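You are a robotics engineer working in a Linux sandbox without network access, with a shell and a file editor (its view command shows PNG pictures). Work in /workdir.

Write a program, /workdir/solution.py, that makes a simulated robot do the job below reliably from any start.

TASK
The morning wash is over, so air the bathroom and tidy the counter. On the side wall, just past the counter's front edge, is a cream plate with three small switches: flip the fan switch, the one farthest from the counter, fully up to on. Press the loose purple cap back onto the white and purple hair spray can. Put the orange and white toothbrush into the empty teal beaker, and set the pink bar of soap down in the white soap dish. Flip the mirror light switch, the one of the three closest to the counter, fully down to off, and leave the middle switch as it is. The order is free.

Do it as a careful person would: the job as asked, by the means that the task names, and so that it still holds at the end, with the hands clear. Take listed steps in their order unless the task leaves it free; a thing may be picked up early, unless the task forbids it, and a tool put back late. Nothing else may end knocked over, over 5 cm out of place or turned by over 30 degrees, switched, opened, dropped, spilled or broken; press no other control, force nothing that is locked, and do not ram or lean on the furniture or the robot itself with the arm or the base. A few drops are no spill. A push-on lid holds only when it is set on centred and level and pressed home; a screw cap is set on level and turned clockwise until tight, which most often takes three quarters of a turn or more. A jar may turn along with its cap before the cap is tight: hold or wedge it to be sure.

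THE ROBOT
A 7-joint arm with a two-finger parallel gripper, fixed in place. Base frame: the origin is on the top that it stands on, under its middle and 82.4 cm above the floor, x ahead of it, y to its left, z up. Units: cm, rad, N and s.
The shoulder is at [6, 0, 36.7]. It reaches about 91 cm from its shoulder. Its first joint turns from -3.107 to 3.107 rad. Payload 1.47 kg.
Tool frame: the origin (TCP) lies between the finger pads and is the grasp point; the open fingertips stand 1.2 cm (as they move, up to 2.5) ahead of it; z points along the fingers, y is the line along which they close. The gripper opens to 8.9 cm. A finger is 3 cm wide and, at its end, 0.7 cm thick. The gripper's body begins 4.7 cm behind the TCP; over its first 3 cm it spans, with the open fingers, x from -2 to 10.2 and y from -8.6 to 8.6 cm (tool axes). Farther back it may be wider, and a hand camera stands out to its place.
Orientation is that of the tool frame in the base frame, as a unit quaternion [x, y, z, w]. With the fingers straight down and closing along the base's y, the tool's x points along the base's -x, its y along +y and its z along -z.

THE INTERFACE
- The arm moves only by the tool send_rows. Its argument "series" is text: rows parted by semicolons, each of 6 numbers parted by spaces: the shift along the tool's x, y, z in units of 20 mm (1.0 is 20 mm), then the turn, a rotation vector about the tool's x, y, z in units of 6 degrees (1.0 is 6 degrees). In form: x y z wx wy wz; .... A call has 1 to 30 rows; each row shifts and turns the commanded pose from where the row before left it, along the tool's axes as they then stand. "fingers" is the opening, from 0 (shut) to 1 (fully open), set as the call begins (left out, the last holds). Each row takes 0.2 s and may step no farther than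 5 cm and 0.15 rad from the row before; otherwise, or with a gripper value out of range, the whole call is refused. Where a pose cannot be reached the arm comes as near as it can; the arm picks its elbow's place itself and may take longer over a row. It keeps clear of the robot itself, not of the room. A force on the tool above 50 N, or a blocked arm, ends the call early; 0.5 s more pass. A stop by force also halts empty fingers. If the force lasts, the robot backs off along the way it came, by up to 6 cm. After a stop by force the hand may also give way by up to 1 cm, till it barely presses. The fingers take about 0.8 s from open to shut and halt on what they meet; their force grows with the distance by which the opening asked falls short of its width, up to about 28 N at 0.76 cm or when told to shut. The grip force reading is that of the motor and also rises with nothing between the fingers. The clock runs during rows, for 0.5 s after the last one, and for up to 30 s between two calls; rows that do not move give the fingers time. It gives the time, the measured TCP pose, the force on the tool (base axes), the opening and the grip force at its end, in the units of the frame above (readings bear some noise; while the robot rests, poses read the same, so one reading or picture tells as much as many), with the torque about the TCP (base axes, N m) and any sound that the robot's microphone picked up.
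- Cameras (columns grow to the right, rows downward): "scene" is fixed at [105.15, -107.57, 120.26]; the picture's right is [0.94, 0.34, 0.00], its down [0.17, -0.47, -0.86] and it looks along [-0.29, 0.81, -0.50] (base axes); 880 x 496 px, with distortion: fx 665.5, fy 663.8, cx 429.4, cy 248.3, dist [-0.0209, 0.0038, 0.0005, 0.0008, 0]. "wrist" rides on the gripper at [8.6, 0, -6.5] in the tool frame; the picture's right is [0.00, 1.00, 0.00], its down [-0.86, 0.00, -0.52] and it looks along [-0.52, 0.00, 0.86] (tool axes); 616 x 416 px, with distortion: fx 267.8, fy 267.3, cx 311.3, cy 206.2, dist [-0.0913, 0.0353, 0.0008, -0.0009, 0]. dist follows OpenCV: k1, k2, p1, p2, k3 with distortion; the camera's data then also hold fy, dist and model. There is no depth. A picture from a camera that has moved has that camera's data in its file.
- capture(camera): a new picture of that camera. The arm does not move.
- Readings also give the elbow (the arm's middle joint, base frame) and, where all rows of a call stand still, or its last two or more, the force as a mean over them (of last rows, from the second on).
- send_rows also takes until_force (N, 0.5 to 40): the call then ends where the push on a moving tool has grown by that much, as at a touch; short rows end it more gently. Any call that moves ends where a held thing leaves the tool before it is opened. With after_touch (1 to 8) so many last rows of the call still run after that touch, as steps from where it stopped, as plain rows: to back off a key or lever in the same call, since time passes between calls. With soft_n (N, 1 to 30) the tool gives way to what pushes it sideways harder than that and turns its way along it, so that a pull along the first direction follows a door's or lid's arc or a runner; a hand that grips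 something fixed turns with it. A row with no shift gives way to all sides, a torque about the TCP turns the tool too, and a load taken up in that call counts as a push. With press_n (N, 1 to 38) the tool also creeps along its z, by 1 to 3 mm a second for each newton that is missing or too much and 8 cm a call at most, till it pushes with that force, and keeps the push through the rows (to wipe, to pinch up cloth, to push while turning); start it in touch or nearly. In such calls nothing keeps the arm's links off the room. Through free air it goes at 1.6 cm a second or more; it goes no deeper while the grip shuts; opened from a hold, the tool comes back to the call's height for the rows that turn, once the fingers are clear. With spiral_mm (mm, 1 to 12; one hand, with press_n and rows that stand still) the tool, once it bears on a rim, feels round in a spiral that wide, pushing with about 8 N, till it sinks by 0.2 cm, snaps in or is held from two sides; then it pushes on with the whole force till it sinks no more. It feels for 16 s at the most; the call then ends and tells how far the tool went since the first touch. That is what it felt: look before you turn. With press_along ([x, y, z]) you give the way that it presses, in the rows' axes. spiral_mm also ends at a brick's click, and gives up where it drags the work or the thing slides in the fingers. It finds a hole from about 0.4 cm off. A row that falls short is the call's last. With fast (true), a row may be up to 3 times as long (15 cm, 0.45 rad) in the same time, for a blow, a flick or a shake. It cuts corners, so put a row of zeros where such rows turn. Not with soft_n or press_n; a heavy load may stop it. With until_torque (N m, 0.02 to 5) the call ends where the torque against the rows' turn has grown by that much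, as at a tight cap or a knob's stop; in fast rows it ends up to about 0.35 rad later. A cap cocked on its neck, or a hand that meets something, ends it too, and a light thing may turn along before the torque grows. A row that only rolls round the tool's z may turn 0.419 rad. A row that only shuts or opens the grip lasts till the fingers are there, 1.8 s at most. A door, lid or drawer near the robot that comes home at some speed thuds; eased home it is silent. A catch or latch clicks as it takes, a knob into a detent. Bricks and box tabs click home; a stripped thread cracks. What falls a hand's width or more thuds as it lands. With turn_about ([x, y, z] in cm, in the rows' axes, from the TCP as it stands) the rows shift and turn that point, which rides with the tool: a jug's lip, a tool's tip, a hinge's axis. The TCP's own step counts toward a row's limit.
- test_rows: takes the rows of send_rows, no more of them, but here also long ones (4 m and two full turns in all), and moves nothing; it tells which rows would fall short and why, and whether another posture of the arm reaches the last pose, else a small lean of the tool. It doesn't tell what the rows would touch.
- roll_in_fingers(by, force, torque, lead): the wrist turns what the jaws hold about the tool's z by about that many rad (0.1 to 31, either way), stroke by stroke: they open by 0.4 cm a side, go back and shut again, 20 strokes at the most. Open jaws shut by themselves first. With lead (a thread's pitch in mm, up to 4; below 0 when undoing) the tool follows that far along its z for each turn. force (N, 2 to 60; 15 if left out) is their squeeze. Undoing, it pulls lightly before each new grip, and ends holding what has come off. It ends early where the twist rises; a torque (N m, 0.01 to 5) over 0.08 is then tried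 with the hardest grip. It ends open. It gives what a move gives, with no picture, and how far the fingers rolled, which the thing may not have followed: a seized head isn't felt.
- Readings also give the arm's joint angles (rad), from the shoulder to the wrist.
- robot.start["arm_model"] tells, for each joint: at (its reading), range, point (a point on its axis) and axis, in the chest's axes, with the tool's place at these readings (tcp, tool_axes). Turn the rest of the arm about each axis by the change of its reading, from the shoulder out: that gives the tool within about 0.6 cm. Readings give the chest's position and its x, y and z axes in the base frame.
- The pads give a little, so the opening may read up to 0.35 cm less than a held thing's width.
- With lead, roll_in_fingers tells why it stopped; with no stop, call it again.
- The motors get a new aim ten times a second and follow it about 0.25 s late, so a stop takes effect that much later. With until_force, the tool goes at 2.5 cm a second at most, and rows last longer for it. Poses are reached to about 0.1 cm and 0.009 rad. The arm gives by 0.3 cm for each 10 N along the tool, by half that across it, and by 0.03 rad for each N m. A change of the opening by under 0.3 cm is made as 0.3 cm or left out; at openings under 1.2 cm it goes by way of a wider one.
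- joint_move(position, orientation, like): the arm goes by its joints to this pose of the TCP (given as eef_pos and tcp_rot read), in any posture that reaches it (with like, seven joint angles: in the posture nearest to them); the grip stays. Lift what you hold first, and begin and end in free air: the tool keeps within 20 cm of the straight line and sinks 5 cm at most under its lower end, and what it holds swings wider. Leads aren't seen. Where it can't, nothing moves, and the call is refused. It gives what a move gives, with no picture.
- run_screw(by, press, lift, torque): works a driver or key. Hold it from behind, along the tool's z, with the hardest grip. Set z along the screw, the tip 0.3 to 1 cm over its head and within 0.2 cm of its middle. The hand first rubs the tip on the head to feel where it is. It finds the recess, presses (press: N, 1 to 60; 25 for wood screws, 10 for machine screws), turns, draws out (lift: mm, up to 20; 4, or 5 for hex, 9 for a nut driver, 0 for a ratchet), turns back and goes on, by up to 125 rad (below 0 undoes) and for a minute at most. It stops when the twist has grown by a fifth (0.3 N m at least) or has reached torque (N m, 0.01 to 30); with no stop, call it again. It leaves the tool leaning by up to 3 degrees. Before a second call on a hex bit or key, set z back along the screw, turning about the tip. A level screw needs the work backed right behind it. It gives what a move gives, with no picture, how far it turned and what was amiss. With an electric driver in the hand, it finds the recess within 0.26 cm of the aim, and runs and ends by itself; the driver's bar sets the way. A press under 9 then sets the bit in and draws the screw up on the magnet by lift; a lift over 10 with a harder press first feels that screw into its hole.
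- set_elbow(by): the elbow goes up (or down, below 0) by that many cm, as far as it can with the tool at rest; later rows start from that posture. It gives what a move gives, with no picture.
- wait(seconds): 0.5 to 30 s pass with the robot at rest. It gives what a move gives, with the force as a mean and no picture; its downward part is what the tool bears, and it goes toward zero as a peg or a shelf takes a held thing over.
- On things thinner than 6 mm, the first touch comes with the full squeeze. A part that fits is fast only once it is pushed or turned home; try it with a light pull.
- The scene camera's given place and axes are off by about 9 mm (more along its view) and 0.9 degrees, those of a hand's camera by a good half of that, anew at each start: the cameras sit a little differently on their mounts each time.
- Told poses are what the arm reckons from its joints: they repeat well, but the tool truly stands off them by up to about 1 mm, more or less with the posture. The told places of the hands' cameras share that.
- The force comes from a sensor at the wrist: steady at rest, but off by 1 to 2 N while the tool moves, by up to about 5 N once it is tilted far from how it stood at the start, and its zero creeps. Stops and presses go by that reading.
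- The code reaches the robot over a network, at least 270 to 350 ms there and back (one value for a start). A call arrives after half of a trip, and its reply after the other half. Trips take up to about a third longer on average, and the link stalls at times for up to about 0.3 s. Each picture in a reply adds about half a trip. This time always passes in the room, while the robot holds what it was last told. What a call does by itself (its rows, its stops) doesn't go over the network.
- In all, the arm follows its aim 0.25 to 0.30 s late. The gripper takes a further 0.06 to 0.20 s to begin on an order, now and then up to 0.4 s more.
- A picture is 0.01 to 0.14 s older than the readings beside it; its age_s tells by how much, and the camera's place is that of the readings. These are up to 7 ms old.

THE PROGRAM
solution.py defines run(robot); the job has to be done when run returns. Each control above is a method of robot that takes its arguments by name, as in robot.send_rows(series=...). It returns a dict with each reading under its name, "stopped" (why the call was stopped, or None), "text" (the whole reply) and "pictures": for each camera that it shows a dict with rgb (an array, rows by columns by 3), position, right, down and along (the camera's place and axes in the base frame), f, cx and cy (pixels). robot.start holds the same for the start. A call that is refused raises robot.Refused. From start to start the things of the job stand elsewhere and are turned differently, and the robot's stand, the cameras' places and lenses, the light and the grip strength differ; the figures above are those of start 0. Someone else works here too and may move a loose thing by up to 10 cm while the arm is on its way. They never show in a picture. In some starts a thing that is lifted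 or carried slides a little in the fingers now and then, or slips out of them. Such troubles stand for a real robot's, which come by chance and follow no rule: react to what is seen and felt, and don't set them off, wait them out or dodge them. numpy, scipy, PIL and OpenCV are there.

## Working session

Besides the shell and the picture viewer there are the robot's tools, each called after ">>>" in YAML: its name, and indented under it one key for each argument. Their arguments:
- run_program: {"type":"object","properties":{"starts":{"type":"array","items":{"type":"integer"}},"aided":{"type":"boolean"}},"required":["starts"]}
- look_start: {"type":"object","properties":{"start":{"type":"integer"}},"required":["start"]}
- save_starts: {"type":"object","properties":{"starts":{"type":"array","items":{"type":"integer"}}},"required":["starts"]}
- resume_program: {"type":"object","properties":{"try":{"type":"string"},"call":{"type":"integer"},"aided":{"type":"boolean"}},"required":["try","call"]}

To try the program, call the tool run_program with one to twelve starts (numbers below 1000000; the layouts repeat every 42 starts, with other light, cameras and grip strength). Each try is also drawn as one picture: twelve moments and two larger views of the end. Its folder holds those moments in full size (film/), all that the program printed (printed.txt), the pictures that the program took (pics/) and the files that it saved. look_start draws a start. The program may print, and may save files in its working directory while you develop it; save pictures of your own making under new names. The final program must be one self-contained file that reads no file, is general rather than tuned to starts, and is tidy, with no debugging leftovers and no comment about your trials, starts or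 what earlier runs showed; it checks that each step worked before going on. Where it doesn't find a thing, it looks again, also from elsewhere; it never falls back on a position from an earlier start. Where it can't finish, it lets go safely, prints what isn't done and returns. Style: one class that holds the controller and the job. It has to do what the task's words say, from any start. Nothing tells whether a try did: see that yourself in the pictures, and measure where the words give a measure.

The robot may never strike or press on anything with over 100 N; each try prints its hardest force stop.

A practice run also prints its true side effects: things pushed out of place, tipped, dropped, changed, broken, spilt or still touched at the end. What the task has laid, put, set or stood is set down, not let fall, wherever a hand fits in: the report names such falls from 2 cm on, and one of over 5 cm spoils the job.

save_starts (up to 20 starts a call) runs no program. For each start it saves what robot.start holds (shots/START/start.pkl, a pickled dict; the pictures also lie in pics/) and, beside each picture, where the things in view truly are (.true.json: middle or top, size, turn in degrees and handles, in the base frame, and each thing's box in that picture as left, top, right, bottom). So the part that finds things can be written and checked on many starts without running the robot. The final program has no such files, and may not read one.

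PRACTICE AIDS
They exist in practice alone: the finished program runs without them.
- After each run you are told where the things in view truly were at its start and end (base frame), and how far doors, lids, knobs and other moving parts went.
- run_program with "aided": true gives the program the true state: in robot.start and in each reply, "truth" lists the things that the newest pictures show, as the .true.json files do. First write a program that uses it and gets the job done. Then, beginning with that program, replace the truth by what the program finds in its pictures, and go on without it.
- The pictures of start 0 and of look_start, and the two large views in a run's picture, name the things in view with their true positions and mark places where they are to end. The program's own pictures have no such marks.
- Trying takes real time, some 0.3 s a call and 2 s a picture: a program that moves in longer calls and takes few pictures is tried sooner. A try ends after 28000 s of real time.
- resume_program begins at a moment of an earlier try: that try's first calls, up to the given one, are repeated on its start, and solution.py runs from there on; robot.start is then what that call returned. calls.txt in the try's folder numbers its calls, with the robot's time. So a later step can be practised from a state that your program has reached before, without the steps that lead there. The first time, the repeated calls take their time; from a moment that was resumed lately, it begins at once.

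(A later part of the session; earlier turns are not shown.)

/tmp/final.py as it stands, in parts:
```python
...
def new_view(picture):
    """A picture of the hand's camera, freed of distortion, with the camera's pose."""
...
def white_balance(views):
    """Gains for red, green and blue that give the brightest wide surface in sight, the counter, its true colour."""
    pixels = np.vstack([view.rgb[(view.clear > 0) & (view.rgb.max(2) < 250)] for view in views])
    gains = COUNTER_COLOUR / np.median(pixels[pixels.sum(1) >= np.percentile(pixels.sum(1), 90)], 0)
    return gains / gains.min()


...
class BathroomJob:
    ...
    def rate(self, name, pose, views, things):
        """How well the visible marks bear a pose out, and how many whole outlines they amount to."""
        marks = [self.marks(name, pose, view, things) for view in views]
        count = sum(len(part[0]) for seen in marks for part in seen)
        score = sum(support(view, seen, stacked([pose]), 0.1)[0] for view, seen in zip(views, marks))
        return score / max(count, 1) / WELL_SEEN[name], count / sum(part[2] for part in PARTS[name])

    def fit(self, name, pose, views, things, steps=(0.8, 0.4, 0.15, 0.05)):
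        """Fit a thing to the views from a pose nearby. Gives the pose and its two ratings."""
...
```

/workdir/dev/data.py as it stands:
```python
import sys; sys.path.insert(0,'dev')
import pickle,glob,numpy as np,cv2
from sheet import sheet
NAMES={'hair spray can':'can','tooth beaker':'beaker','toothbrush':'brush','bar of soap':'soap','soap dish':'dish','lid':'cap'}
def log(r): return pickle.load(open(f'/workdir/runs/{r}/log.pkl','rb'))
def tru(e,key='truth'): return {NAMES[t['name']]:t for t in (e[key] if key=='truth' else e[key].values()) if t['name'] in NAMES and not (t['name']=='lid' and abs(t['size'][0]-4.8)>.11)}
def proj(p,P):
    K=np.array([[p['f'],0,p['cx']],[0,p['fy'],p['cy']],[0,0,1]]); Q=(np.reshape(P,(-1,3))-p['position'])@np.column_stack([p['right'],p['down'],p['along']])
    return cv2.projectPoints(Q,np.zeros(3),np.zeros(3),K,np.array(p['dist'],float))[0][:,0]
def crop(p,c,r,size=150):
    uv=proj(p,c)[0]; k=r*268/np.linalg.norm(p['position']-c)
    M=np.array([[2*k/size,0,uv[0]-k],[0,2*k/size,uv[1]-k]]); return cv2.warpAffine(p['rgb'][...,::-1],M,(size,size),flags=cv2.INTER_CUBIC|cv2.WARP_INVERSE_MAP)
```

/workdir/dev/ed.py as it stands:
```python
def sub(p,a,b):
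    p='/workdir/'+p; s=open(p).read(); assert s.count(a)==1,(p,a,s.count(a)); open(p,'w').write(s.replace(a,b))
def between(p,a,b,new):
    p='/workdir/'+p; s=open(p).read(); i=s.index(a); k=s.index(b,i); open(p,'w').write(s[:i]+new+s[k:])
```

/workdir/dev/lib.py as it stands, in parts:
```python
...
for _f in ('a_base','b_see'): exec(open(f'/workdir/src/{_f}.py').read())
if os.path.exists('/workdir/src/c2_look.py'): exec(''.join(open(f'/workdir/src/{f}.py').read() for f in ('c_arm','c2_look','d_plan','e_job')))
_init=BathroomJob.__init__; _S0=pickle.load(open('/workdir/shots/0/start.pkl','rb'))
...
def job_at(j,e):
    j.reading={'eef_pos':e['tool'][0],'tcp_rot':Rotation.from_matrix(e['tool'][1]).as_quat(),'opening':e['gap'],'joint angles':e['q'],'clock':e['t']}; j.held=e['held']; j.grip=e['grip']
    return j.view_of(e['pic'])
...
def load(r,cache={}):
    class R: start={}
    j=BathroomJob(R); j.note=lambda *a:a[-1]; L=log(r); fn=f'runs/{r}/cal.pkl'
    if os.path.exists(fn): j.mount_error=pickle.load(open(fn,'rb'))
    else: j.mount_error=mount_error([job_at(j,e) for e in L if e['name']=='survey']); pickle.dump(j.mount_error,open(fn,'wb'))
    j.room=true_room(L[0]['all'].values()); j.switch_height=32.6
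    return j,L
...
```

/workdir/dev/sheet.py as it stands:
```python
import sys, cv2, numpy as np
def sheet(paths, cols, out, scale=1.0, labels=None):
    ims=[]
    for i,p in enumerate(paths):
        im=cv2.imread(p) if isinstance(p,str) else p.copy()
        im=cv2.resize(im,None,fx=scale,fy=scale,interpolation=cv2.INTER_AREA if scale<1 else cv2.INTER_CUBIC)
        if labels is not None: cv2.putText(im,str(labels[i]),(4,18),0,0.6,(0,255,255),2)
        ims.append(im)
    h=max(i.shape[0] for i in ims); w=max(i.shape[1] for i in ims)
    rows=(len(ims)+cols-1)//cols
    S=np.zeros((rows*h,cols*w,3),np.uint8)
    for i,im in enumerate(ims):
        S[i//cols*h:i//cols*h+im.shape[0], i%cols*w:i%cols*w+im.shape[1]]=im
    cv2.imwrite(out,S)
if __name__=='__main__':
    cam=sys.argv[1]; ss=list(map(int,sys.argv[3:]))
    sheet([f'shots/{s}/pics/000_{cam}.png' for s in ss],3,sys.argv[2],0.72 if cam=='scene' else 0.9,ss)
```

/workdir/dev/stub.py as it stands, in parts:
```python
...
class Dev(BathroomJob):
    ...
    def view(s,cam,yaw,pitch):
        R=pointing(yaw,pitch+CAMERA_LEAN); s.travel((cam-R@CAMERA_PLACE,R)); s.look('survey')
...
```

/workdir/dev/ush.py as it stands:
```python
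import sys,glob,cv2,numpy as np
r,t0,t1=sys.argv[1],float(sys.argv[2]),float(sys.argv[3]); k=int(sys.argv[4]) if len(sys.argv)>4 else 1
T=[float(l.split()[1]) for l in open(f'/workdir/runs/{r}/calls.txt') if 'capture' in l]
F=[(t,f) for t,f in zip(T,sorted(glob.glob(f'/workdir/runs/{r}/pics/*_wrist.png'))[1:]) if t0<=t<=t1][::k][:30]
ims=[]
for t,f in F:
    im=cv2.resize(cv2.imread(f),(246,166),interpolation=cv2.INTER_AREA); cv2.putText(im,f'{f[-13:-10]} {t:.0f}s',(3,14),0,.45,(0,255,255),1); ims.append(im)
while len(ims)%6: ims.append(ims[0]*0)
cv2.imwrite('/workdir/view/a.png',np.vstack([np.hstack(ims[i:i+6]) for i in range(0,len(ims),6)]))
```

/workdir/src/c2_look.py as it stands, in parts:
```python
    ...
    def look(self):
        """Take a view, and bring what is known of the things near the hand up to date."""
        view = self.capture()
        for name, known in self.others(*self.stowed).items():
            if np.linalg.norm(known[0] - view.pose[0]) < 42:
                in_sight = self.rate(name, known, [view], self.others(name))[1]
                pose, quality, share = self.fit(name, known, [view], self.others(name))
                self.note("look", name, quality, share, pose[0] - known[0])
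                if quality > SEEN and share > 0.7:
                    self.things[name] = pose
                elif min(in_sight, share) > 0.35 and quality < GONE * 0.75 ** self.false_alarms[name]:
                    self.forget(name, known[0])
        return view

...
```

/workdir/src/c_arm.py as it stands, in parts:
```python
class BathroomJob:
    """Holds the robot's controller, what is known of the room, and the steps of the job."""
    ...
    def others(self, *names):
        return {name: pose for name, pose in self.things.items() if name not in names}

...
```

>>> run_program:
  starts: [210,211,212,213,214,215,216,217,218,219,220,221]

```text
start 210: the program ran to its end; ended at 445 s after 251 calls; force stops 0; side effects: none; picture: runs/062_start210/film.png
truly, at the start (base frame, cm): fan switch middle [92.0, 40.2, 32.0], turned to -26.0 degrees (shut -26.0, open 26.0); hair spray can middle [55.7, 42.7, 7.7], turned -50.0 degrees; toothbrush middle [41.1, 31.0, 0.8], turned 63.0 degrees; tooth beaker middle [65.1, 61.3, 5.0], turned -33.0 degrees; bar of soap middle [20.3, 23.1, 1.5], turned 139.0 degrees; soap dish middle [32.5, 38.2, 1.2], turned 45.0 degrees; mirror light switch middle [85.5, 46.7, 33.2], turned to 26.0 degrees (shut -26.0, open 26.0)
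truly, at the end (base frame, cm): fan switch middle [92.0, 40.2, 33.2], turned to 25.7 degrees (shut -26.0, open 26.0); hair spray can middle [55.8, 42.8, 7.7], turned -50.0 degrees; toothbrush middle [67.3, 61.8, 9.5], turned 27.0 degrees; tooth beaker middle [65.1, 61.2, 5.0], turned -33.0 degrees; bar of soap middle [32.7, 38.3, 2.4], turned -134.0 degrees; soap dish middle [32.5, 38.2, 1.2], turned 45.0 degrees; mirror light switch middle [85.5, 46.7, 32.0], turned to -25.9 degrees (shut -26.0, open 26.0); lid middle [55.8, 42.8, 14.4], turned 26.0 degrees; hair dryer plug middle [50.9, 79.2, 19.6], turned -45.0 degrees; ceiling light switch middle [88.7, 43.4, 33.2], turned to 26.0 degrees (shut -26.0, open 26.0); hair dryer cord middle [31.5, 71.8, 1.8]; hairbrush middle [24.0, 44.6, 2.0], turned 49.0 degrees; top right drawer middle [44.6, 55.8, -15.2], slid to 0.0 (shut 0.0, open 42.0); toothbrush charger plug middle [36.8, 93.3, 19.6], turned -45.0 degrees
truly, parts that move: fan switch turns from -26 (shut) to 26 (open) degrees: -26 at the start, -26 to 25.8 on the way, 25.7 at the end; mirror light switch turns from -26 (shut) to 26 (open) degrees: 26 at the start, -25.9 to 26 on the way, -25.9 at the end; hair dryer switch slides from 0 (shut) to 30 (open) mm: -0 at the start, -0 to -0 on the way, -0 at the end; ceiling light switch turns from -26 (shut) to 26 (open) degrees: 26 at the start, 26 to 26 on the way, 26 at the end; right cupboard door turns from 0 (shut) to 105 (open) degrees: 0 at the start, 0 to 0 on the way, 0 at the end; top right drawer slides from 0 (shut) to 420 (open) mm: 0 at the start, 0 to 0 on the way, 0 at the end; middle right drawer slides from 0 (shut) to 420 (open) mm: 0 at the start, 0 to 0 on the way, 0 at the end
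The job is done.

start 211: the program ran to its end; ended at 547 s after 304 calls; force stops 0; side effects: none; picture: runs/062_start211/film.png
truly, at the start (base frame, cm): fan switch middle [93.4, -36.6, 32.0], turned to -26.0 degrees (shut -26.0, open 26.0); hair spray can middle [86.5, -6.4, 7.7], turned -20.0 degrees; toothbrush middle [64.5, -4.3, 0.8], turned -88.0 degrees; tooth beaker middle [70.9, 4.4, 5.0], turned 1.0 degrees; bar of soap middle [45.7, -1.9, 1.5], turned 77.0 degrees; soap dish middle [30.0, -2.7, 1.2], turned 23.0 degrees; mirror light switch middle [93.4, -27.4, 33.2], turned to 26.0 degrees (shut -26.0, open 26.0)
truly, at the end (base frame, cm): fan switch middle [93.4, -36.6, 33.2], turned to 25.9 degrees (shut -26.0, open 26.0); hair spray can middle [86.4, -6.5, 7.7], turned -20.0 degrees; toothbrush middle [72.8, 4.4, 9.0], turned 5.0 degrees; tooth beaker middle [70.9, 4.4, 5.0], turned 1.0 degrees; bar of soap middle [30.3, -2.8, 2.4], turned -157.0 degrees; soap dish middle [30.0, -2.7, 1.2], turned 23.0 degrees; mirror light switch middle [93.4, -27.4, 32.0], turned to -26.0 degrees (shut -26.0, open 26.0); lid middle [86.4, -6.5, 14.4], turned -101.0 degrees; hairbrush middle [48.5, 14.6, 2.0], turned 4.0 degrees; hair dryer plug middle [92.0, 20.0, 19.6], turned -90.0 degrees; hair dryer cord middle [73.0, 28.5, 1.8]; hair dryer middle [47.6, 31.6, 2.6], turned -54.0 degrees; top right drawer middle [70.9, 7.9, -15.2], slid to 0.0 (shut 0.0, open 42.0); dryer nozzle middle [38.5, 23.7, 2.8], turned -54.0 degrees; hair dryer switch middle [48.8, 34.6, 2.3], slid to -0.0 (shut 0.0, open 3.0)
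truly, parts that move: fan switch turns from -26 (shut) to 26 (open) degrees: -26 at the start, -26 to 25.9 on the way, 25.9 at the end; mirror light switch turns from -26 (shut) to 26 (open) degrees: 26 at the start, -26 to 26 on the way, -26 at the end; hair dryer switch slides from 0 (shut) to 30 (open) mm: -0 at the start, -0 to -0 on the way, -0 at the end; ceiling light switch turns from -26 (shut) to 26 (open) degrees: 26 at the start, 26 to 26 on the way, 26 at the end; top right drawer slides from 0 (shut) to 420 (open) mm: 0 at the start, 0 to 0 on the way, 0 at the end; right cupboard door turns from 0 (shut) to 105 (open) degrees: 0 at the start, 0 to 0 on the way, 0 at the end; middle right drawer slides from 0 (shut) to 420 (open) mm: 0 at the start, 0 to 0 on the way, 0 at the end
The job is done.

start 212: the program ran to its end; ended at 490 s after 258 calls; force stops 0; side effects: none; picture: runs/062_start212/film.png
truly, at the start (base frame, cm): fan switch middle [93.4, -36.6, 32.0], turned to -26.0 degrees (shut -26.0, open 26.0); hair spray can middle [86.1, -4.0, 7.7], turned 35.0 degrees; toothbrush middle [72.1, -10.9, 0.8], turned 26.0 degrees; tooth beaker middle [56.5, -9.8, 5.0], turned -147.0 degrees; bar of soap middle [29.2, -0.1, 1.5], turned -131.0 degrees; soap dish middle [45.0, -3.6, 1.2], turned 87.0 degrees; mirror light switch middle [93.4, -27.4, 33.2], turned to 26.0 degrees (shut -26.0, open 26.0); refill cap middle [35.0, 38.5, 18.9], turned -6.0 degrees
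truly, at the end (base frame, cm): fan switch middle [93.4, -36.6, 33.2], turned to 26.0 degrees (shut -26.0, open 26.0); hair spray can middle [86.1, -4.1, 7.7], turned 34.0 degrees; toothbrush middle [56.0, -8.0, 9.0], turned 100.0 degrees; tooth beaker middle [56.5, -9.8, 5.0], turned -147.0 degrees; bar of soap middle [45.1, -3.6, 2.4], turned -92.0 degrees; soap dish middle [45.0, -3.6, 1.2], turned 88.0 degrees; mirror light switch middle [93.4, -27.4, 32.0], turned to -26.0 degrees (shut -26.0, open 26.0); hairbrush middle [48.5, 14.6, 2.0], turned 4.0 degrees; lid middle [86.1, -4.1, 14.4], turned -11.0 degrees; dryer nozzle middle [38.5, 23.7, 2.8], turned -54.0 degrees; hair dryer middle [47.6, 31.6, 2.6], turned -54.0 degrees
truly, parts that move: fan switch turns from -26 (shut) to 26 (open) degrees: -26 at the start, -26 to 26 on the way, 26 at the end; mirror light switch turns from -26 (shut) to 26 (open) degrees: 26 at the start, -26 to 26 on the way, -26 at the end; hair dryer switch slides from 0 (shut) to 30 (open) mm: -0 at the start, -0 to -0 on the way, -0 at the end; ceiling light switch turns from -26 (shut) to 26 (open) degrees: 26 at the start, 26 to 26 on the way, 26 at the end; top right drawer slides from 0 (shut) to 420 (open) mm: 0 at the start, 0 to 0 on the way, 0 at the end; shampoo bottle flip lid turns from 0 (shut) to 150 (open) degrees: -0 at the start, -0 to -0 on the way, -0 at the end; right cupboard door turns from 0 (shut) to 105 (open) degrees: 0 at the start, 0 to 0 on the way, 0 at the end; middle right drawer slides from 0 (shut) to 420 (open) mm: 0 at the start, 0 to 0 on the way, 0 at the end
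The job is done.

start 213: the program ran to its end; ended at 456 s after 246 calls; force stops 0; side effects: none; picture: runs/062_start213/film.png
truly, at the start (base frame, cm): fan switch middle [88.4, 36.6, 32.0], turned to -26.0 degrees (shut -26.0, open 26.0); hair spray can middle [59.0, 55.4, 7.7], turned -173.0 degrees; toothbrush middle [50.4, 39.9, 0.8], turned 137.0 degrees; tooth beaker middle [38.9, 50.2, 5.0], turned 45.0 degrees; bar of soap middle [19.6, 21.0, 1.5], turned -55.0 degrees; soap dish middle [29.0, 34.6, 1.2], turned 45.0 degrees; mirror light switch middle [81.9, 43.1, 33.2], turned to 26.0 degrees (shut -26.0, open 26.0)
truly, at the end (base frame, cm): fan switch middle [88.4, 36.6, 33.2], turned to 26.0 degrees (shut -26.0, open 26.0); hair spray can middle [59.1, 55.3, 7.7], turned -173.0 degrees; toothbrush middle [37.4, 51.2, 9.0], turned 141.0 degrees; tooth beaker middle [38.9, 50.2, 5.0], turned 45.0 degrees; bar of soap middle [28.9, 34.6, 2.4], turned 46.0 degrees; soap dish middle [29.0, 34.6, 1.2], turned 45.0 degrees; mirror light switch middle [81.9, 43.1, 32.0], turned to -26.0 degrees (shut -26.0, open 26.0); hairbrush middle [20.4, 41.1, 2.0], turned 49.0 degrees; lid middle [59.1, 55.3, 14.4], turned 45.0 degrees; hair dryer middle [7.8, 52.5, 2.6], turned -9.0 degrees; hair dryer cord middle [28.0, 68.3, 1.8]; hair dryer plug middle [47.4, 75.6, 19.6], turned -45.0 degrees; dryer nozzle middle [6.9, 40.4, 2.8], turned -9.0 degrees; hair dryer switch middle [6.5, 55.5, 2.3], slid to -0.0 (shut 0.0, open 3.0); top right drawer middle [41.0, 52.2, -15.2], slid to 0.0 (shut 0.0, open 42.0); refill cap middle [-6.0, 48.4, 18.9], turned 39.0 degrees
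truly, parts that move: fan switch turns from -26 (shut) to 26 (open) degrees: -26 at the start, -26 to 26 on the way, 26 at the end; mirror light switch turns from -26 (shut) to 26 (open) degrees: 26 at the start, -26 to 26 on the way, -26 at the end; ceiling light switch turns from -26 (shut) to 26 (open) degrees: 26 at the start, 26 to 26 on the way, 26 at the end; hair dryer switch slides from 0 (shut) to 30 (open) mm: -0 at the start, -0 to -0 on the way, -0 at the end; top right drawer slides from 0 (shut) to 420 (open) mm: 0 at the start, 0 to 0 on the way, 0 at the end; right cupboard door turns from 0 (shut) to 105 (open) degrees: 0 at the start, 0 to 0 on the way, 0 at the end; middle right drawer slides from 0 (shut) to 420 (open) mm: 0 at the start, 0 to 0 on the way, 0 at the end
The job is done.

start 214: the program ran to its end; ended at 549 s after 319 calls; force stops 0; side effects: none; picture: runs/062_start214/film.png
truly, at the start (base frame, cm): fan switch middle [88.4, -36.6, 32.0], turned to -26.0 degrees (shut -26.0, open 26.0); hair spray can middle [82.3, 3.8, 7.7], turned 59.0 degrees; toothbrush middle [50.4, -7.1, 0.8], turned 165.0 degrees; tooth beaker middle [70.8, -7.5, 5.0], turned 128.0 degrees; bar of soap middle [22.7, 7.4, 1.5], turned 86.0 degrees; soap dish middle [34.7, -5.4, 1.2], turned 85.0 degrees; mirror light switch middle [88.4, -27.4, 33.2], turned to 26.0 degrees (shut -26.0, open 26.0)
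truly, at the end (base frame, cm): fan switch middle [88.4, -36.6, 33.2], turned to 26.0 degrees (shut -26.0, open 26.0); hair spray can middle [82.0, 3.5, 7.7], turned 59.0 degrees; toothbrush middle [71.4, -5.8, 9.0], turned 78.0 degrees; tooth beaker middle [70.8, -7.5, 5.0], turned 128.0 degrees; bar of soap middle [34.9, -5.5, 2.4], turned -96.0 degrees; soap dish middle [34.7, -5.4, 1.2], turned 85.0 degrees; mirror light switch middle [88.4, -27.4, 32.0], turned to -26.0 degrees (shut -26.0, open 26.0); lid middle [82.0, 3.5, 14.4], turned 20.0 degrees; ceiling light switch middle [88.4, -32.0, 33.2], turned to 26.0 degrees (shut -26.0, open 26.0); hairbrush middle [43.5, 14.6, 2.0], turned 4.0 degrees; hair dryer cord middle [68.0, 28.5, 1.8]; hair dryer middle [42.6, 31.6, 2.6], turned -54.0 degrees
truly, parts that move: fan switch turns from -26 (shut) to 26 (open) degrees: -26 at the start, -26 to 26 on the way, 26 at the end; mirror light switch turns from -26 (shut) to 26 (open) degrees: 26 at the start, -26 to 26 on the way, -26 at the end; hair dryer switch slides from 0 (shut) to 30 (open) mm: -0 at the start, -0 to -0 on the way, -0 at the end; ceiling light switch turns from -26 (shut) to 26 (open) degrees: 26 at the start, 26 to 26 on the way, 26 at the end
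The job is done.

start 215: the program ran to its end; ended at 503 s after 269 calls; force stops 0; side effects: none; picture: runs/062_start215/film.png
truly, at the start (base frame, cm): fan switch middle [88.4, 29.6, 32.0], turned to -26.0 degrees (shut -26.0, open 26.0); hair spray can middle [55.9, 40.2, 7.7], turned 28.0 degrees; toothbrush middle [46.4, 26.4, 0.8], turned -174.0 degrees; tooth beaker middle [40.1, 45.0, 5.0], turned -166.0 degrees; bar of soap middle [24.3, 4.1, 1.5], turned -39.0 degrees; soap dish middle [29.0, 27.6, 1.2], turned 45.0 degrees; mirror light switch middle [81.9, 36.1, 33.2], turned to 26.0 degrees (shut -26.0, open 26.0)
truly, at the end (base frame, cm): fan switch middle [88.4, 29.6, 33.2], turned to 26.0 degrees (shut -26.0, open 26.0); hair spray can middle [55.8, 40.1, 7.7], turned 29.0 degrees; toothbrush middle [38.7, 46.2, 9.0], turned 143.0 degrees; tooth beaker middle [40.1, 45.0, 5.0], turned -166.0 degrees; bar of soap middle [29.2, 27.5, 2.4], turned 44.0 degrees; soap dish middle [29.1, 27.5, 1.2], turned 45.0 degrees; mirror light switch middle [81.9, 36.1, 32.0], turned to -26.0 degrees (shut -26.0, open 26.0); lid middle [55.8, 40.1, 14.4], turned 16.0 degrees; hair dryer plug middle [47.4, 68.6, 19.6], turned -45.0 degrees; hair dryer cord middle [27.9, 61.2, 1.8]; hairbrush middle [20.4, 34.0, 2.0], turned 49.0 degrees; hair dryer middle [7.8, 45.4, 2.6], turned -9.0 degrees; hair dryer switch middle [6.5, 48.4, 2.3], slid to -0.0 (shut 0.0, open 3.0); toothbrush head middle [14.4, 76.2, 20.4], turned 45.0 degrees; top right drawer middle [41.0, 45.2, -15.2], slid to 0.0 (shut 0.0, open 42.0); dryer nozzle middle [6.9, 33.4, 2.8], turned -9.0 degrees
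truly, parts that move: fan switch turns from -26 (shut) to 26 (open) degrees: -26 at the start, -26 to 26 on the way, 26 at the end; mirror light switch turns from -26 (shut) to 26 (open) degrees: 26 at the start, -26 to 26 on the way, -26 at the end; hair dryer switch slides from 0 (shut) to 30 (open) mm: -0 at the start, -0 to -0 on the way, -0 at the end; ceiling light switch turns from -26 (shut) to 26 (open) degrees: 26 at the start, 26 to 26 on the way, 26 at the end; top right drawer slides from 0 (shut) to 420 (open) mm: 0 at the start, 0 to 0 on the way, 0 at the end; right cupboard door turns from 0 (shut) to 105 (open) degrees: 0 at the start, 0 to 0 on the way, 0 at the end; middle right drawer slides from 0 (shut) to 420 (open) mm: 0 at the start, 0 to 0 on the way, 0 at the end; toothbrush button slides from 0 (shut) to 2 (open) mm: -0 at the start, -0 to -0 on the way, -0 at the end
The job is done.

start 216: the program ran to its end; ended at 503 s after 280 calls; force stops 0; side effects: none; picture: runs/062_start216/film.png
truly, at the start (base frame, cm): fan switch middle [81.3, 29.6, 32.0], turned to -26.0 degrees (shut -26.0, open 26.0); hair spray can middle [42.4, 60.5, 7.7], turned 134.0 degrees; toothbrush middle [29.2, 24.5, 0.8], turned -139.0 degrees; tooth beaker middle [41.4, 36.6, 5.0], turned -156.0 degrees; bar of soap middle [45.5, 26.3, 1.5], turned 40.0 degrees; soap dish middle [21.9, 27.6, 1.2], turned 45.0 degrees; mirror light switch middle [74.8, 36.1, 33.2], turned to 26.0 degrees (shut -26.0, open 26.0)
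truly, at the end (base frame, cm): fan switch middle [81.3, 29.6, 33.2], turned to 26.0 degrees (shut -26.0, open 26.0); hair spray can middle [42.5, 60.4, 7.7], turned 134.0 degrees; toothbrush middle [39.8, 37.4, 9.0], turned 159.0 degrees; tooth beaker middle [41.5, 36.6, 5.0], turned -156.0 degrees; bar of soap middle [22.1, 27.5, 2.4], turned -134.0 degrees; soap dish middle [21.9, 27.6, 1.2], turned 45.0 degrees; mirror light switch middle [74.8, 36.1, 32.0], turned to -26.0 degrees (shut -26.0, open 26.0); lid middle [42.5, 60.4, 14.4], turned 95.0 degrees; hairbrush middle [13.4, 34.0, 2.0], turned 49.0 degrees; hair dryer plug middle [40.3, 68.6, 19.6], turned -45.0 degrees; hair dryer middle [0.7, 45.4, 2.6], turned -9.0 degrees; hair dryer cord middle [20.9, 61.2, 1.8]; top right drawer middle [34.0, 45.2, -15.2], slid to 0.0 (shut 0.0, open 42.0); ceiling light switch middle [78.1, 32.8, 33.2], turned to 26.0 degrees (shut -26.0, open 26.0); dryer nozzle middle [-0.2, 33.4, 2.8], turned -9.0 degrees
truly, parts that move: fan switch turns from -26 (shut) to 26 (open) degrees: -26 at the start, -26 to 26 on the way, 26 at the end; mirror light switch turns from -26 (shut) to 26 (open) degrees: 26 at the start, -26 to 26 on the way, -26 at the end; ceiling light switch turns from -26 (shut) to 26 (open) degrees: 26 at the start, 26 to 26 on the way, 26 at the end; top right drawer slides from 0 (shut) to 420 (open) mm: 0 at the start, 0 to 0 on the way, 0 at the end; middle right drawer slides from 0 (shut) to 420 (open) mm: 0 at the start, 0 to 0 on the way, 0 at the end; hair dryer switch slides from 0 (shut) to 30 (open) mm: -0 at the start, -0 to -0 on the way, -0 at the end; right cupboard door turns from 0 (shut) to 105 (open) degrees: 0 at the start, 0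 to 0 on the way, 0 at the end
The job is done.

start 217: the program ran to its end; ended at 517 s after 278 calls; force stops 0; side effects: none; picture: runs/062_start217/film.png
truly, at the start (base frame, cm): fan switch middle [91.9, 40.2, 32.0], turned to -26.0 degrees (shut -26.0, open 26.0); hair spray can middle [61.2, 53.0, 7.7], turned 5.0 degrees; toothbrush middle [51.6, 40.3, 0.8], turned 45.0 degrees; tooth beaker middle [47.1, 49.4, 5.0], turned 116.0 degrees; bar of soap middle [40.9, 22.2, 1.5], turned -118.0 degrees; soap dish middle [19.7, 20.6, 1.2], turned 158.0 degrees; mirror light switch middle [85.4, 46.7, 33.2], turned to 26.0 degrees (shut -26.0, open 26.0)
truly, at the end (base frame, cm): fan switch middle [91.9, 40.2, 33.2], turned to 26.0 degrees (shut -26.0, open 26.0); hair spray can middle [61.3, 53.0, 7.7], turned 6.0 degrees; toothbrush middle [47.9, 51.0, 9.0], turned 62.0 degrees; tooth beaker middle [47.1, 49.3, 5.0], turned 116.0 degrees; bar of soap middle [19.7, 20.6, 2.4], turned 159.0 degrees; soap dish middle [19.7, 20.6, 1.2], turned 158.0 degrees; mirror light switch middle [85.4, 46.7, 32.0], turned to -26.0 degrees (shut -26.0, open 26.0); lid middle [61.3, 53.0, 14.4], turned 56.0 degrees; hairbrush middle [24.0, 44.6, 2.0], turned 49.0 degrees; hair dryer plug middle [50.9, 79.2, 19.6], turned -45.0 degrees; hair dryer middle [11.3, 56.0, 2.6], turned -9.0 degrees; hair dryer cord middle [31.5, 71.8, 1.8]; top right drawer middle [44.6, 55.8, -15.2], slid to 0.0 (shut 0.0, open 42.0); dryer nozzle middle [10.4, 44.0, 2.8], turned -9.0 degrees; hair dryer switch middle [10.0, 59.0, 2.3], slid to -0.0 (shut 0.0, open 3.0); ceiling light switch middle [88.7, 43.4, 33.2], turned to 26.0 degrees (shut -26.0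, open 26.0)
truly, parts that move: fan switch turns from -26 (shut) to 26 (open) degrees: -26 at the start, -26 to 26 on the way, 26 at the end; mirror light switch turns from -26 (shut) to 26 (open) degrees: 26 at the start, -26 to 26 on the way, -26 at the end; hair dryer switch slides from 0 (shut) to 30 (open) mm: -0 at the start, -0 to -0 on the way, -0 at the end; ceiling light switch turns from -26 (shut) to 26 (open) degrees: 26 at the start, 26 to 26 on the way, 26 at the end; top right drawer slides from 0 (shut) to 420 (open) mm: 0 at the start, 0 to 0 on the way, 0 at the end; right cupboard door turns from 0 (shut) to 105 (open) degrees: 0 at the start, 0 to 0 on the way, 0 at the end; middle right drawer slides from 0 (shut) to 420 (open) mm: 0 at the start, 0 to 0 on the way, 0 at the end
The job is done.

start 218: the program ran to its end; ended at 424 s after 234 calls; force stops 0; side effects: none; picture: runs/062_start218/film.png
truly, at the start (base frame, cm): fan switch middle [83.4, -36.6, 32.0], turned to -26.0 degrees (shut -26.0, open 26.0); hair spray can middle [77.7, 0.5, 7.7], turned 30.0 degrees; toothbrush middle [51.6, -10.9, 0.8], turned 4.0 degrees; tooth beaker middle [54.2, 0.7, 5.0], turned -116.0 degrees; bar of soap middle [20.4, 5.7, 1.5], turned 13.0 degrees; soap dish middle [27.3, -10.4, 1.2], turned -124.0 degrees; mirror light switch middle [83.4, -27.4, 33.2], turned to 26.0 degrees (shut -26.0, open 26.0)
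truly, at the end (base frame, cm): fan switch middle [83.4, -36.6, 33.2], turned to 26.0 degrees (shut -26.0, open 26.0); hair spray can middle [77.8, 0.4, 7.7], turned 30.0 degrees; toothbrush middle [56.0, 0.6, 9.0], turned -1.0 degrees; tooth beaker middle [54.2, 0.7, 5.0], turned -116.0 degrees; bar of soap middle [27.5, -10.1, 2.4], turned 58.0 degrees; soap dish middle [27.3, -10.4, 1.2], turned -123.0 degrees; mirror light switch middle [83.4, -27.4, 32.0], turned to -26.0 degrees (shut -26.0, open 26.0); hairbrush middle [38.5, 14.6, 2.0], turned 4.0 degrees; lid middle [77.8, 0.4, 14.4], turned -10.0 degrees; hair dryer middle [37.6, 31.6, 2.6], turned -54.0 degrees; dryer nozzle middle [28.5, 23.7, 2.8], turned -54.0 degrees; hair dryer cord middle [63.0, 28.5, 1.8]; hair dryer plug middle [82.0, 20.0, 19.6], turned -90.0 degrees; top right drawer middle [60.9, 7.9, -15.2], slid to 0.0 (shut 0.0, open 42.0); hair dryer switch middle [38.8, 34.6, 2.3], slid to -0.0 (shut 0.0, open 3.0)
truly, parts that move: fan switch turns from -26 (shut) to 26 (open) degrees: -26 at the start, -26 to 26 on the way, 26 at the end; mirror light switch turns from -26 (shut) to 26 (open) degrees: 26 at the start, -26 to 26 on the way, -26 at the end; hair dryer switch slides from 0 (shut) to 30 (open) mm: -0 at the start, -0 to -0 on the way, -0 at the end; ceiling light switch turns from -26 (shut) to 26 (open) degrees: 26 at the start, 26 to 26 on the way, 26 at the end; top right drawer slides from 0 (shut) to 420 (open) mm: 0 at the start, 0 to 0 on the way, 0 at the end; right cupboard door turns from 0 (shut) to 105 (open) degrees: 0 at the start, 0 to 0 on the way, 0 at the end; toothbrush button slides from 0 (shut) to 2 (open) mm: -0 at the start, -0 to -0 on the way,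 -0 at the end; middle right drawer slides from 0 (shut) to 420 (open) mm: 0 at the start, 0 to 0 on the way, 0 at the end
The job is done.

start 219: the program ran to its end; ended at 518 s after 283 calls; force stops 0; side effects: none; picture: runs/062_start219/film.png
truly, at the start (base frame, cm): fan switch middle [88.4, -36.6, 32.0], turned to -26.0 degrees (shut -26.0, open 26.0); hair spray can middle [82.5, -12.9, 7.7], turned -174.0 degrees; toothbrush middle [68.3, -7.5, 0.8], turned -174.0 degrees; tooth beaker middle [61.6, -0.3, 5.0], turned 174.0 degrees; bar of soap middle [23.7, 2.1, 1.5], turned -84.0 degrees; soap dish middle [49.5, 3.7, 1.2], turned -179.0 degrees; mirror light switch middle [88.4, -27.4, 33.2], turned to 26.0 degrees (shut -26.0, open 26.0)
truly, at the end (base frame, cm): fan switch middle [88.4, -36.6, 33.2], turned to 26.0 degrees (shut -26.0, open 26.0); hair spray can middle [82.5, -12.9, 7.7], turned -174.0 degrees; toothbrush middle [63.4, -0.2, 9.0], turned -2.0 degrees; tooth beaker middle [61.6, -0.3, 5.0], turned 174.0 degrees; bar of soap middle [49.5, 3.6, 2.4], turned -179.0 degrees; soap dish middle [49.5, 3.7, 1.2], turned -179.0 degrees; mirror light switch middle [88.4, -27.4, 32.0], turned to -26.0 degrees (shut -26.0, open 26.0); hairbrush middle [43.5, 14.6, 2.0], turned 4.0 degrees; lid middle [82.5, -12.9, 14.4], turned -60.0 degrees; hair dryer middle [42.6, 31.6, 2.6], turned -54.0 degrees; hair dryer plug middle [87.0, 20.0, 19.6], turned -90.0 degrees; hair dryer cord middle [68.0, 28.5, 1.8]; dryer nozzle middle [33.5, 23.7, 2.8], turned -54.0 degrees; hair dryer switch middle [43.8, 34.6, 2.3], slid to -0.0 (shut 0.0, open 3.0)
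truly, parts that move: fan switch turns from -26 (shut) to 26 (open) degrees: -26 at the start, -26 to 26 on the way, 26 at the end; mirror light switch turns from -26 (shut) to 26 (open) degrees: 26 at the start, -26 to 26 on the way, -26 at the end; hair dryer switch slides from 0 (shut) to 30 (open) mm: -0 at the start, -0 to -0 on the way, -0 at the end; ceiling light switch turns from -26 (shut) to 26 (open) degrees: 26 at the start, 26 to 26 on the way, 26 at the end; top right drawer slides from 0 (shut) to 420 (open) mm: 0 at the start, 0 to 0 on the way, 0 at the end
The job is done.

start 220: the program ran to its end; ended at 528 s after 284 calls; force stops 0; side effects: none; picture: runs/062_start220/film.png
truly, at the start (base frame, cm): fan switch middle [84.9, 26.0, 32.0], turned to -26.0 degrees (shut -26.0, open 26.0); hair spray can middle [49.0, 55.8, 7.7], turned -49.0 degrees; toothbrush middle [59.8, 37.0, 0.8], turned -145.0 degrees; tooth beaker middle [35.9, 41.4, 5.0], turned 77.0 degrees; bar of soap middle [19.7, -2.9, 1.5], turned 104.0 degrees; soap dish middle [39.5, 20.4, 1.2], turned -60.0 degrees; mirror light switch middle [78.4, 32.5, 33.2], turned to 26.0 degrees (shut -26.0, open 26.0)
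truly, at the end (base frame, cm): fan switch middle [84.9, 26.0, 33.2], turned to 26.0 degrees (shut -26.0, open 26.0); hair spray can middle [49.1, 55.9, 7.7], turned -49.0 degrees; toothbrush middle [34.0, 41.4, 9.0], turned -174.0 degrees; tooth beaker middle [35.9, 41.4, 5.0], turned 77.0 degrees; bar of soap middle [39.7, 20.3, 2.4], turned -60.0 degrees; soap dish middle [39.4, 20.4, 1.2], turned -60.0 degrees; mirror light switch middle [78.4, 32.5, 32.0], turned to -26.0 degrees (shut -26.0, open 26.0); hairbrush middle [16.9, 30.5, 2.0], turned 49.0 degrees; lid middle [49.1, 55.9, 14.4], turned -45.0 degrees; hair dryer middle [4.2, 41.9, 2.6], turned -9.0 degrees; hair dryer cord middle [24.4, 57.6, 1.8]; hair dryer plug middle [43.8, 65.0, 19.6], turned -45.0 degrees; dryer nozzle middle [3.4, 29.8, 2.8], turned -9.0 degrees; hair dryer switch middle [3.0, 44.9, 2.3], slid to -0.0 (shut 0.0, open 3.0); top right drawer middle [37.5, 41.6, -15.2], slid to 0.0 (shut 0.0, open 42.0); refill cap middle [-9.5, 37.8, 18.9], turned 39.0 degrees
truly, parts that move: fan switch turns from -26 (shut) to 26 (open) degrees: -26 at the start, -26 to 26 on the way, 26 at the end; mirror light switch turns from -26 (shut) to 26 (open) degrees: 26 at the start, -26 to 26 on the way, -26 at the end; hair dryer switch slides from 0 (shut) to 30 (open) mm: -0 at the start, -0 to -0 on the way, -0 at the end; ceiling light switch turns from -26 (shut) to 26 (open) degrees: 26 at the start, 26 to 26 on the way, 26 at the end; right cupboard door turns from 0 (shut) to 105 (open) degrees: 0 at the start, 0 to 0 on the way, 0 at the end; left cupboard door turns from 0 (shut) to 105 (open) degrees: 0 at the start, 0 to 0 on the way, 0 at the end; top right drawer slides from 0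 (shut) to 420 (open) mm: 0 at the start, 0 to 0 on the way, 0 at the end; middle right drawer slides from 0 (shut) to 420 (open) mm: 0 at the start, 0 to 0 on the way, 0 at the end
The job is done.

start 221: the program ran to its end; ended at 512 s after 268 calls; force stops 0; side effects: none; picture: runs/062_start221/film.png
truly, at the start (base frame, cm): fan switch middle [92.0, 40.2, 32.0], turned to -26.0 degrees (shut -26.0, open 26.0); hair spray can middle [58.9, 59.3, 7.7], turned 108.0 degrees; toothbrush middle [49.8, 35.2, 0.8], turned 92.0 degrees; tooth beaker middle [54.7, 49.1, 5.0], turned 57.0 degrees; bar of soap middle [16.1, 19.4, 1.5], turned -37.0 degrees; soap dish middle [29.1, 24.9, 1.2], turned -58.0 degrees; mirror light switch middle [85.5, 46.7, 33.2], turned to 26.0 degrees (shut -26.0, open 26.0); refill cap middle [-2.5, 52.0, 18.9], turned 39.0 degrees; shampoo bottle flip lid middle [-13.8, 59.0, 20.0], turned to -0.0 degrees (shut 0.0, open 150.0)
truly, at the end (base frame, cm): fan switch middle [92.0, 40.2, 33.2], turned to 25.5 degrees (shut -26.0, open 26.0); hair spray can middle [58.8, 59.0, 7.7], turned 109.0 degrees; toothbrush middle [55.7, 50.7, 9.0], turned 61.0 degrees; tooth beaker middle [54.7, 49.1, 5.0], turned 57.0 degrees; bar of soap middle [29.1, 24.9, 2.4], turned 121.0 degrees; soap dish middle [29.1, 24.9, 1.2], turned -58.0 degrees; mirror light switch middle [85.5, 46.7, 32.0], turned to -26.0 degrees (shut -26.0, open 26.0); lid middle [58.8, 59.0, 14.4], turned 75.0 degrees; hairbrush middle [24.0, 44.6, 2.0], turned 49.0 degrees; ceiling light switch middle [88.7, 43.4, 33.2], turned to 26.0 degrees (shut -26.0, open 26.0); hair dryer cord middle [31.5, 71.8, 1.8]; top right drawer middle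 [44.6, 55.8, -15.2], slid to 0.0 (shut 0.0, open 42.0); hair dryer middle [11.3, 56.0, 2.6], turned -9.0 degrees
truly, parts that move: fan switch turns from -26 (shut) to 26 (open) degrees: -26 at the start, -26 to 26 on the way, 25.5 at the end; mirror light switch turns from -26 (shut) to 26 (open) degrees: 26 at the start, -26 to 26 on the way, -26 at the end; shampoo bottle flip lid turns from 0 (shut) to 150 (open) degrees: -0 at the start, -0 to -0 on the way, -0 at the end; hair dryer switch slides from 0 (shut) to 30 (open) mm: -0 at the start, -0 to -0 on the way, -0 at the end; ceiling light switch turns from -26 (shut) to 26 (open) degrees: 26 at the start, 26 to 26 on the way, 26 at the end; right cupboard door turns from 0 (shut) to 105 (open) degrees: 0 at the start, 0 to 0 on the way, 0 at the end; left cupboard door turns from 0 (shut) to 105 (open) degrees: 0 at the start, 0 to 0 on the way, 0 at the end; top right drawer slides from 0 (shut) to 420 (open) mm: 0 at the start, 0 to 0 on the way, 0 at the end
The job is done.
```

```bash
cd /workdir; cat > dev/seq.py <<'E'
# for unaided runs: what lies between the fingers in each low wrist picture
import sys,glob,json,cv2,numpy as np
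for r in sorted(glob.glob(f'/workdir/runs/{sys.argv[1]}_*')):
    T=[float(l.split()[1]) for l in open(r+'/calls.txt') if 'capture' in l]; out=[]
    for t,f in zip(T,sorted(glob.glob(r+'/pics/*_wrist.png'))[1:]):
        c=json.load(open(f[:-3]+'json'))
        if t<130: continue
        out.append('%d'%c['position'][2])
    print(r[-3:],len(out),' '.join(out))
E
python3 dev/seq.py 062; python3 dev/ush.py 062_start214 150 560 1
```

```text
210 26 39 23 13 8 32 26 16 11 27 17 12 32 31 21 16 31 29 29 32 24 14 9 44 36 25 32
211 34 39 24 14 9 25 15 10 33 31 21 16 31 21 33 33 33 33 33 33 32 33 23 17 33 30 30 33 25 15 10 44 37 25 33
212 26 39 25 15 10 26 16 11 33 33 23 17 32 30 30 33 28 18 13 33 28 18 12 26 18 7 33
213 22 39 32 22 17 33 23 18 33 32 22 17 32 30 30 33 28 17 13 25 18 7 33
214 38 39 25 15 10 33 23 13 8 23 13 8 23 13 8 23 13 8 24 40 40 24 14 9 33 32 22 17 32 30 30 33 31 21 15 29 22 11 33
215 29 39 23 13 8 33 23 13 8 24 14 40 24 14 9 33 28 18 13 28 26 26 33 30 21 15 30 22 11 33
216 28 39 23 13 8 24 14 9 33 32 23 17 33 30 30 33 30 21 15 31 20 33 28 17 13 25 18 6 33
217 28 39 24 14 9 25 15 10 33 32 22 17 32 29 29 33 28 18 13 28 18 33 25 15 10 44 37 25 33
218 22 39 25 15 10 26 16 11 33 33 23 18 33 31 31 33 23 13 8 45 37 26 33
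219 28 39 32 22 17 33 23 18 33 32 22 17 32 30 30 33 28 17 13 28 18 33 25 15 10 44 37 25 33
220 27 39 39 21 11 6 33 32 22 17 33 23 18 33 33 23 18 33 31 31 33 31 22 16 32 24 13 33
221 26 39 25 15 10 33 24 14 9 25 15 10 33 33 23 18 33 31 31 33 28 18 13 25 18 7 33
```

View /workdir/view/a.png

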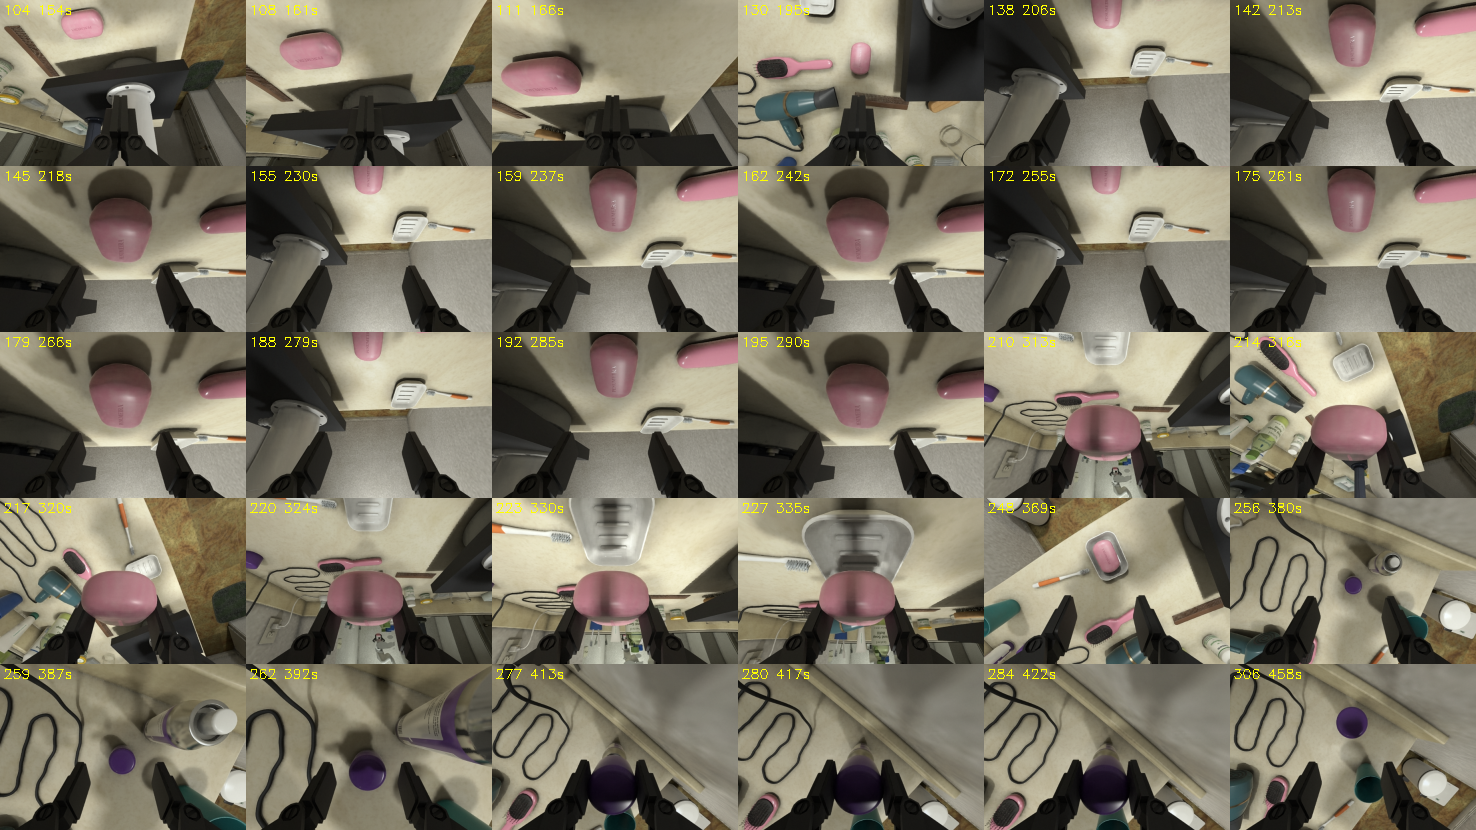

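```bash
cd /workdir; awk '$2>=205 && $2<=316' runs/062_start214/calls.txt | awk '{printf "%s:%s:%s ", $1,$2,substr($4,1,4)}'; echo; for n in 145 162 179 195; do python3 -c "
import json;c=json.load(open('runs/062_start214/pics/${n}_wrist.json'));print(c['position'],c['along'],c['right'])"; done
```

```text
111:205.9:wait 112:206.2:capt 113:211.7:send 114:212.9:wait 115:213.2:capt 116:216.7:send 117:218.0:wait 118:218.2:capt 119:220.5:send 120:221.8:wait 121:224.2:send 122:225.5:wait 123:226.5:send 124:227.8:wait 125:229.0:join 126:230.3:wait 127:230.5:capt 128:235.8:send 129:237.1:wait 130:237.3:capt 131:240.8:send 132:242.1:wait 133:242.4:capt 134:244.7:send 135:245.9:wait 136:248.3:send 137:249.6:wait 138:250.7:send 139:251.9:wait 140:253.0:join 141:254.3:wait 142:254.6:capt 143:259.8:send 144:261.1:wait 145:261.4:capt 146:264.9:send 147:266.1:wait 148:266.4:capt 149:268.7:send 150:270.0:wait 151:272.4:send 152:273.7:wait 153:274.7:send 154:276.0:wait 155:277.1:join 156:278.3:wait 157:278.6:capt 158:283.8:send 159:285.1:wait 160:285.4:capt 161:288.9:send 162:290.1:wait 163:290.4:capt 164:292.9:send 165:294.2:wait 166:295.4:send 167:296.7:wait 168:298.7:send 169:299.9:wait 170:302.2:send 171:303.4:wait 172:306.5:send 173:307.7:wait 174:309.5:join 175:311.3:join 176:312.5:wait 177:312.8:capt 178:314.8:join 
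[24.58, 23.14, 8.3] [-0.0723, -0.8757, -0.4774] [0.9969, -0.0794, -0.0053]
[24.66, 23.06, 8.39] [-0.0709, -0.8722, -0.4841] [0.9969, -0.0793, -0.0031]
[24.56, 23.11, 8.47] [-0.0649, -0.871, -0.487] [0.9973, -0.0736, -0.0012]
[24.7, 23.06, 8.3] [-0.0736, -0.8746, -0.4792] [0.9967, -0.0812, -0.0047]
```

```bash
cd /workdir; cat > dev/graze.py <<'E'
import sys; sys.path.insert(0,'dev')
from lib import *
rows=[]
for r in [x for p in sys.argv[2:] for x in sorted(glob.glob('runs/%s*'%p))]:
    L=pickle.load(open(r+'/log.pkl','rb'))
    for e in L:
        if e['name'] in('start','survey','lever','check_beaker') or e['room'] is None: continue
        class R: start={}
        j=BathroomJob(R); j.note=lambda *a:a[-1]; j.mount_error=e['mount']; j.room=e['room']; j.things=dict(e['things'])
        if 'g' not in L[0]: L[0]['g']=white_balance([new_view(x['pic']) for x in L if x['name']=='survey'])
        j.gains=L[0]['g']; v=job_at(j,e)
        for n,k in list(NAMES.items())+[('lid','cap')]:
            if k not in j.things or n not in e['all'] or j.things[k][0][2]>.5: continue
            known=j.things[k]; t=np.array(e['all'][n]['centre']); d=v.pose[0]-known[0]
            if np.linalg.norm((t-known[0])[:2])>1.5 or np.linalg.norm(d)>42 or (k=='dish' and 'soap' in j.things and j.things['soap'][0][2]>.5 and 0): continue
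            ins=j.rate(k,known,[v],j.others(k))[1]
            if ins<.3: continue
            p,q,s=j.fit(k,known,[v],j.others(k))
            rows.append((r[5:],k,np.linalg.norm(d),d[2]/np.linalg.norm(d),ins,q,s,np.linalg.norm((p[0]-t)[:2]),e['t'],e['held']))
pickle.dump(rows,open(sys.argv[1],'wb'))
E
(python3 dev/graze.py /tmp/g1.pkl 052 060 & python3 dev/graze.py /tmp/g2.pkl 053 061 051; wait); python3 - <<'E'
import pickle,numpy as np
R=pickle.load(open('/tmp/g1.pkl','rb'))+pickle.load(open('/tmp/g2.pkl','rb'))
for lo,hi in ((0,.3),(.3,.35),(.35,.4),(.4,.45),(.45,.5),(.5,.6),(.6,.7),(.7,1.1)):
    S=[r for r in R if lo<=r[3]<hi]; up=[r for r in S if r[5]>.7 and r[6]>.7]; gone=[r for r in S if not(r[5]>.7 and r[6]>.7) and min(r[4],r[6])>.35 and r[5]<.55]
    print(lo,hi,'n',len(S),'updated',len(up),'err>0.6',sum(r[7]>.6 for r in up),'err>1',sum(r[7]>1 for r in up),'max %.2f'%max([r[7] for r in up]+[0]),'false gone',len(gone),[(r[1],round(r[2]),round(r[4],2),round(r[5],2)) for r in gone][:6])
E
```

```text
0 0.3 n 18 updated 3 err>0.6 1 err>1 0 max 0.97 false gone 0 []
0.3 0.35 n 14 updated 8 err>0.6 2 err>1 0 max 0.65 false gone 1 [('dish', 41, 0.72, np.float64(0.52))]
0.35 0.4 n 20 updated 11 err>0.6 1 err>1 1 max 1.24 false gone 0 []
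0.4 0.45 n 19 updated 9 err>0.6 0 err>1 0 max 0.49 false gone 0 []
0.45 0.5 n 28 updated 13 err>0.6 0 err>1 0 max 0.50 false gone 1 [('brush', 21, 0.42, np.float64(0.53))]
0.5 0.6 n 86 updated 43 err>0.6 0 err>1 0 max 0.53 false gone 0 []
0.6 0.7 n 200 updated 137 err>0.6 0 err>1 0 max 0.60 false gone 0 []
0.7 1.1 n 1916 updated 1417 err>0.6 0 err>1 0 max 0.57 false gone 0 []
```

```bash
cd /workdir; python3 - <<'E'
import sys; sys.path.insert(0,'dev')
from ed import *
sub('src/c2_look.py','''        """Take a view, and bring what is known of the things near the hand up to date."""
''','''        """Take a view, and bring what is known of the things near the hand up to date.

        The lower the camera, the nearer they have to be: seen at a flat angle, they can't be placed well.
        """
''')
sub('src/c2_look.py','if np.linalg.norm(known[0] - view.pose[0]) < 42:','if np.linalg.norm(known[0] - view.pose[0]) < np.clip(2.5 * view.pose[0][2], 18, 42):')
E
python3 dev/ush.py 062_start215 150 330 1
```

```text
(no output)
```

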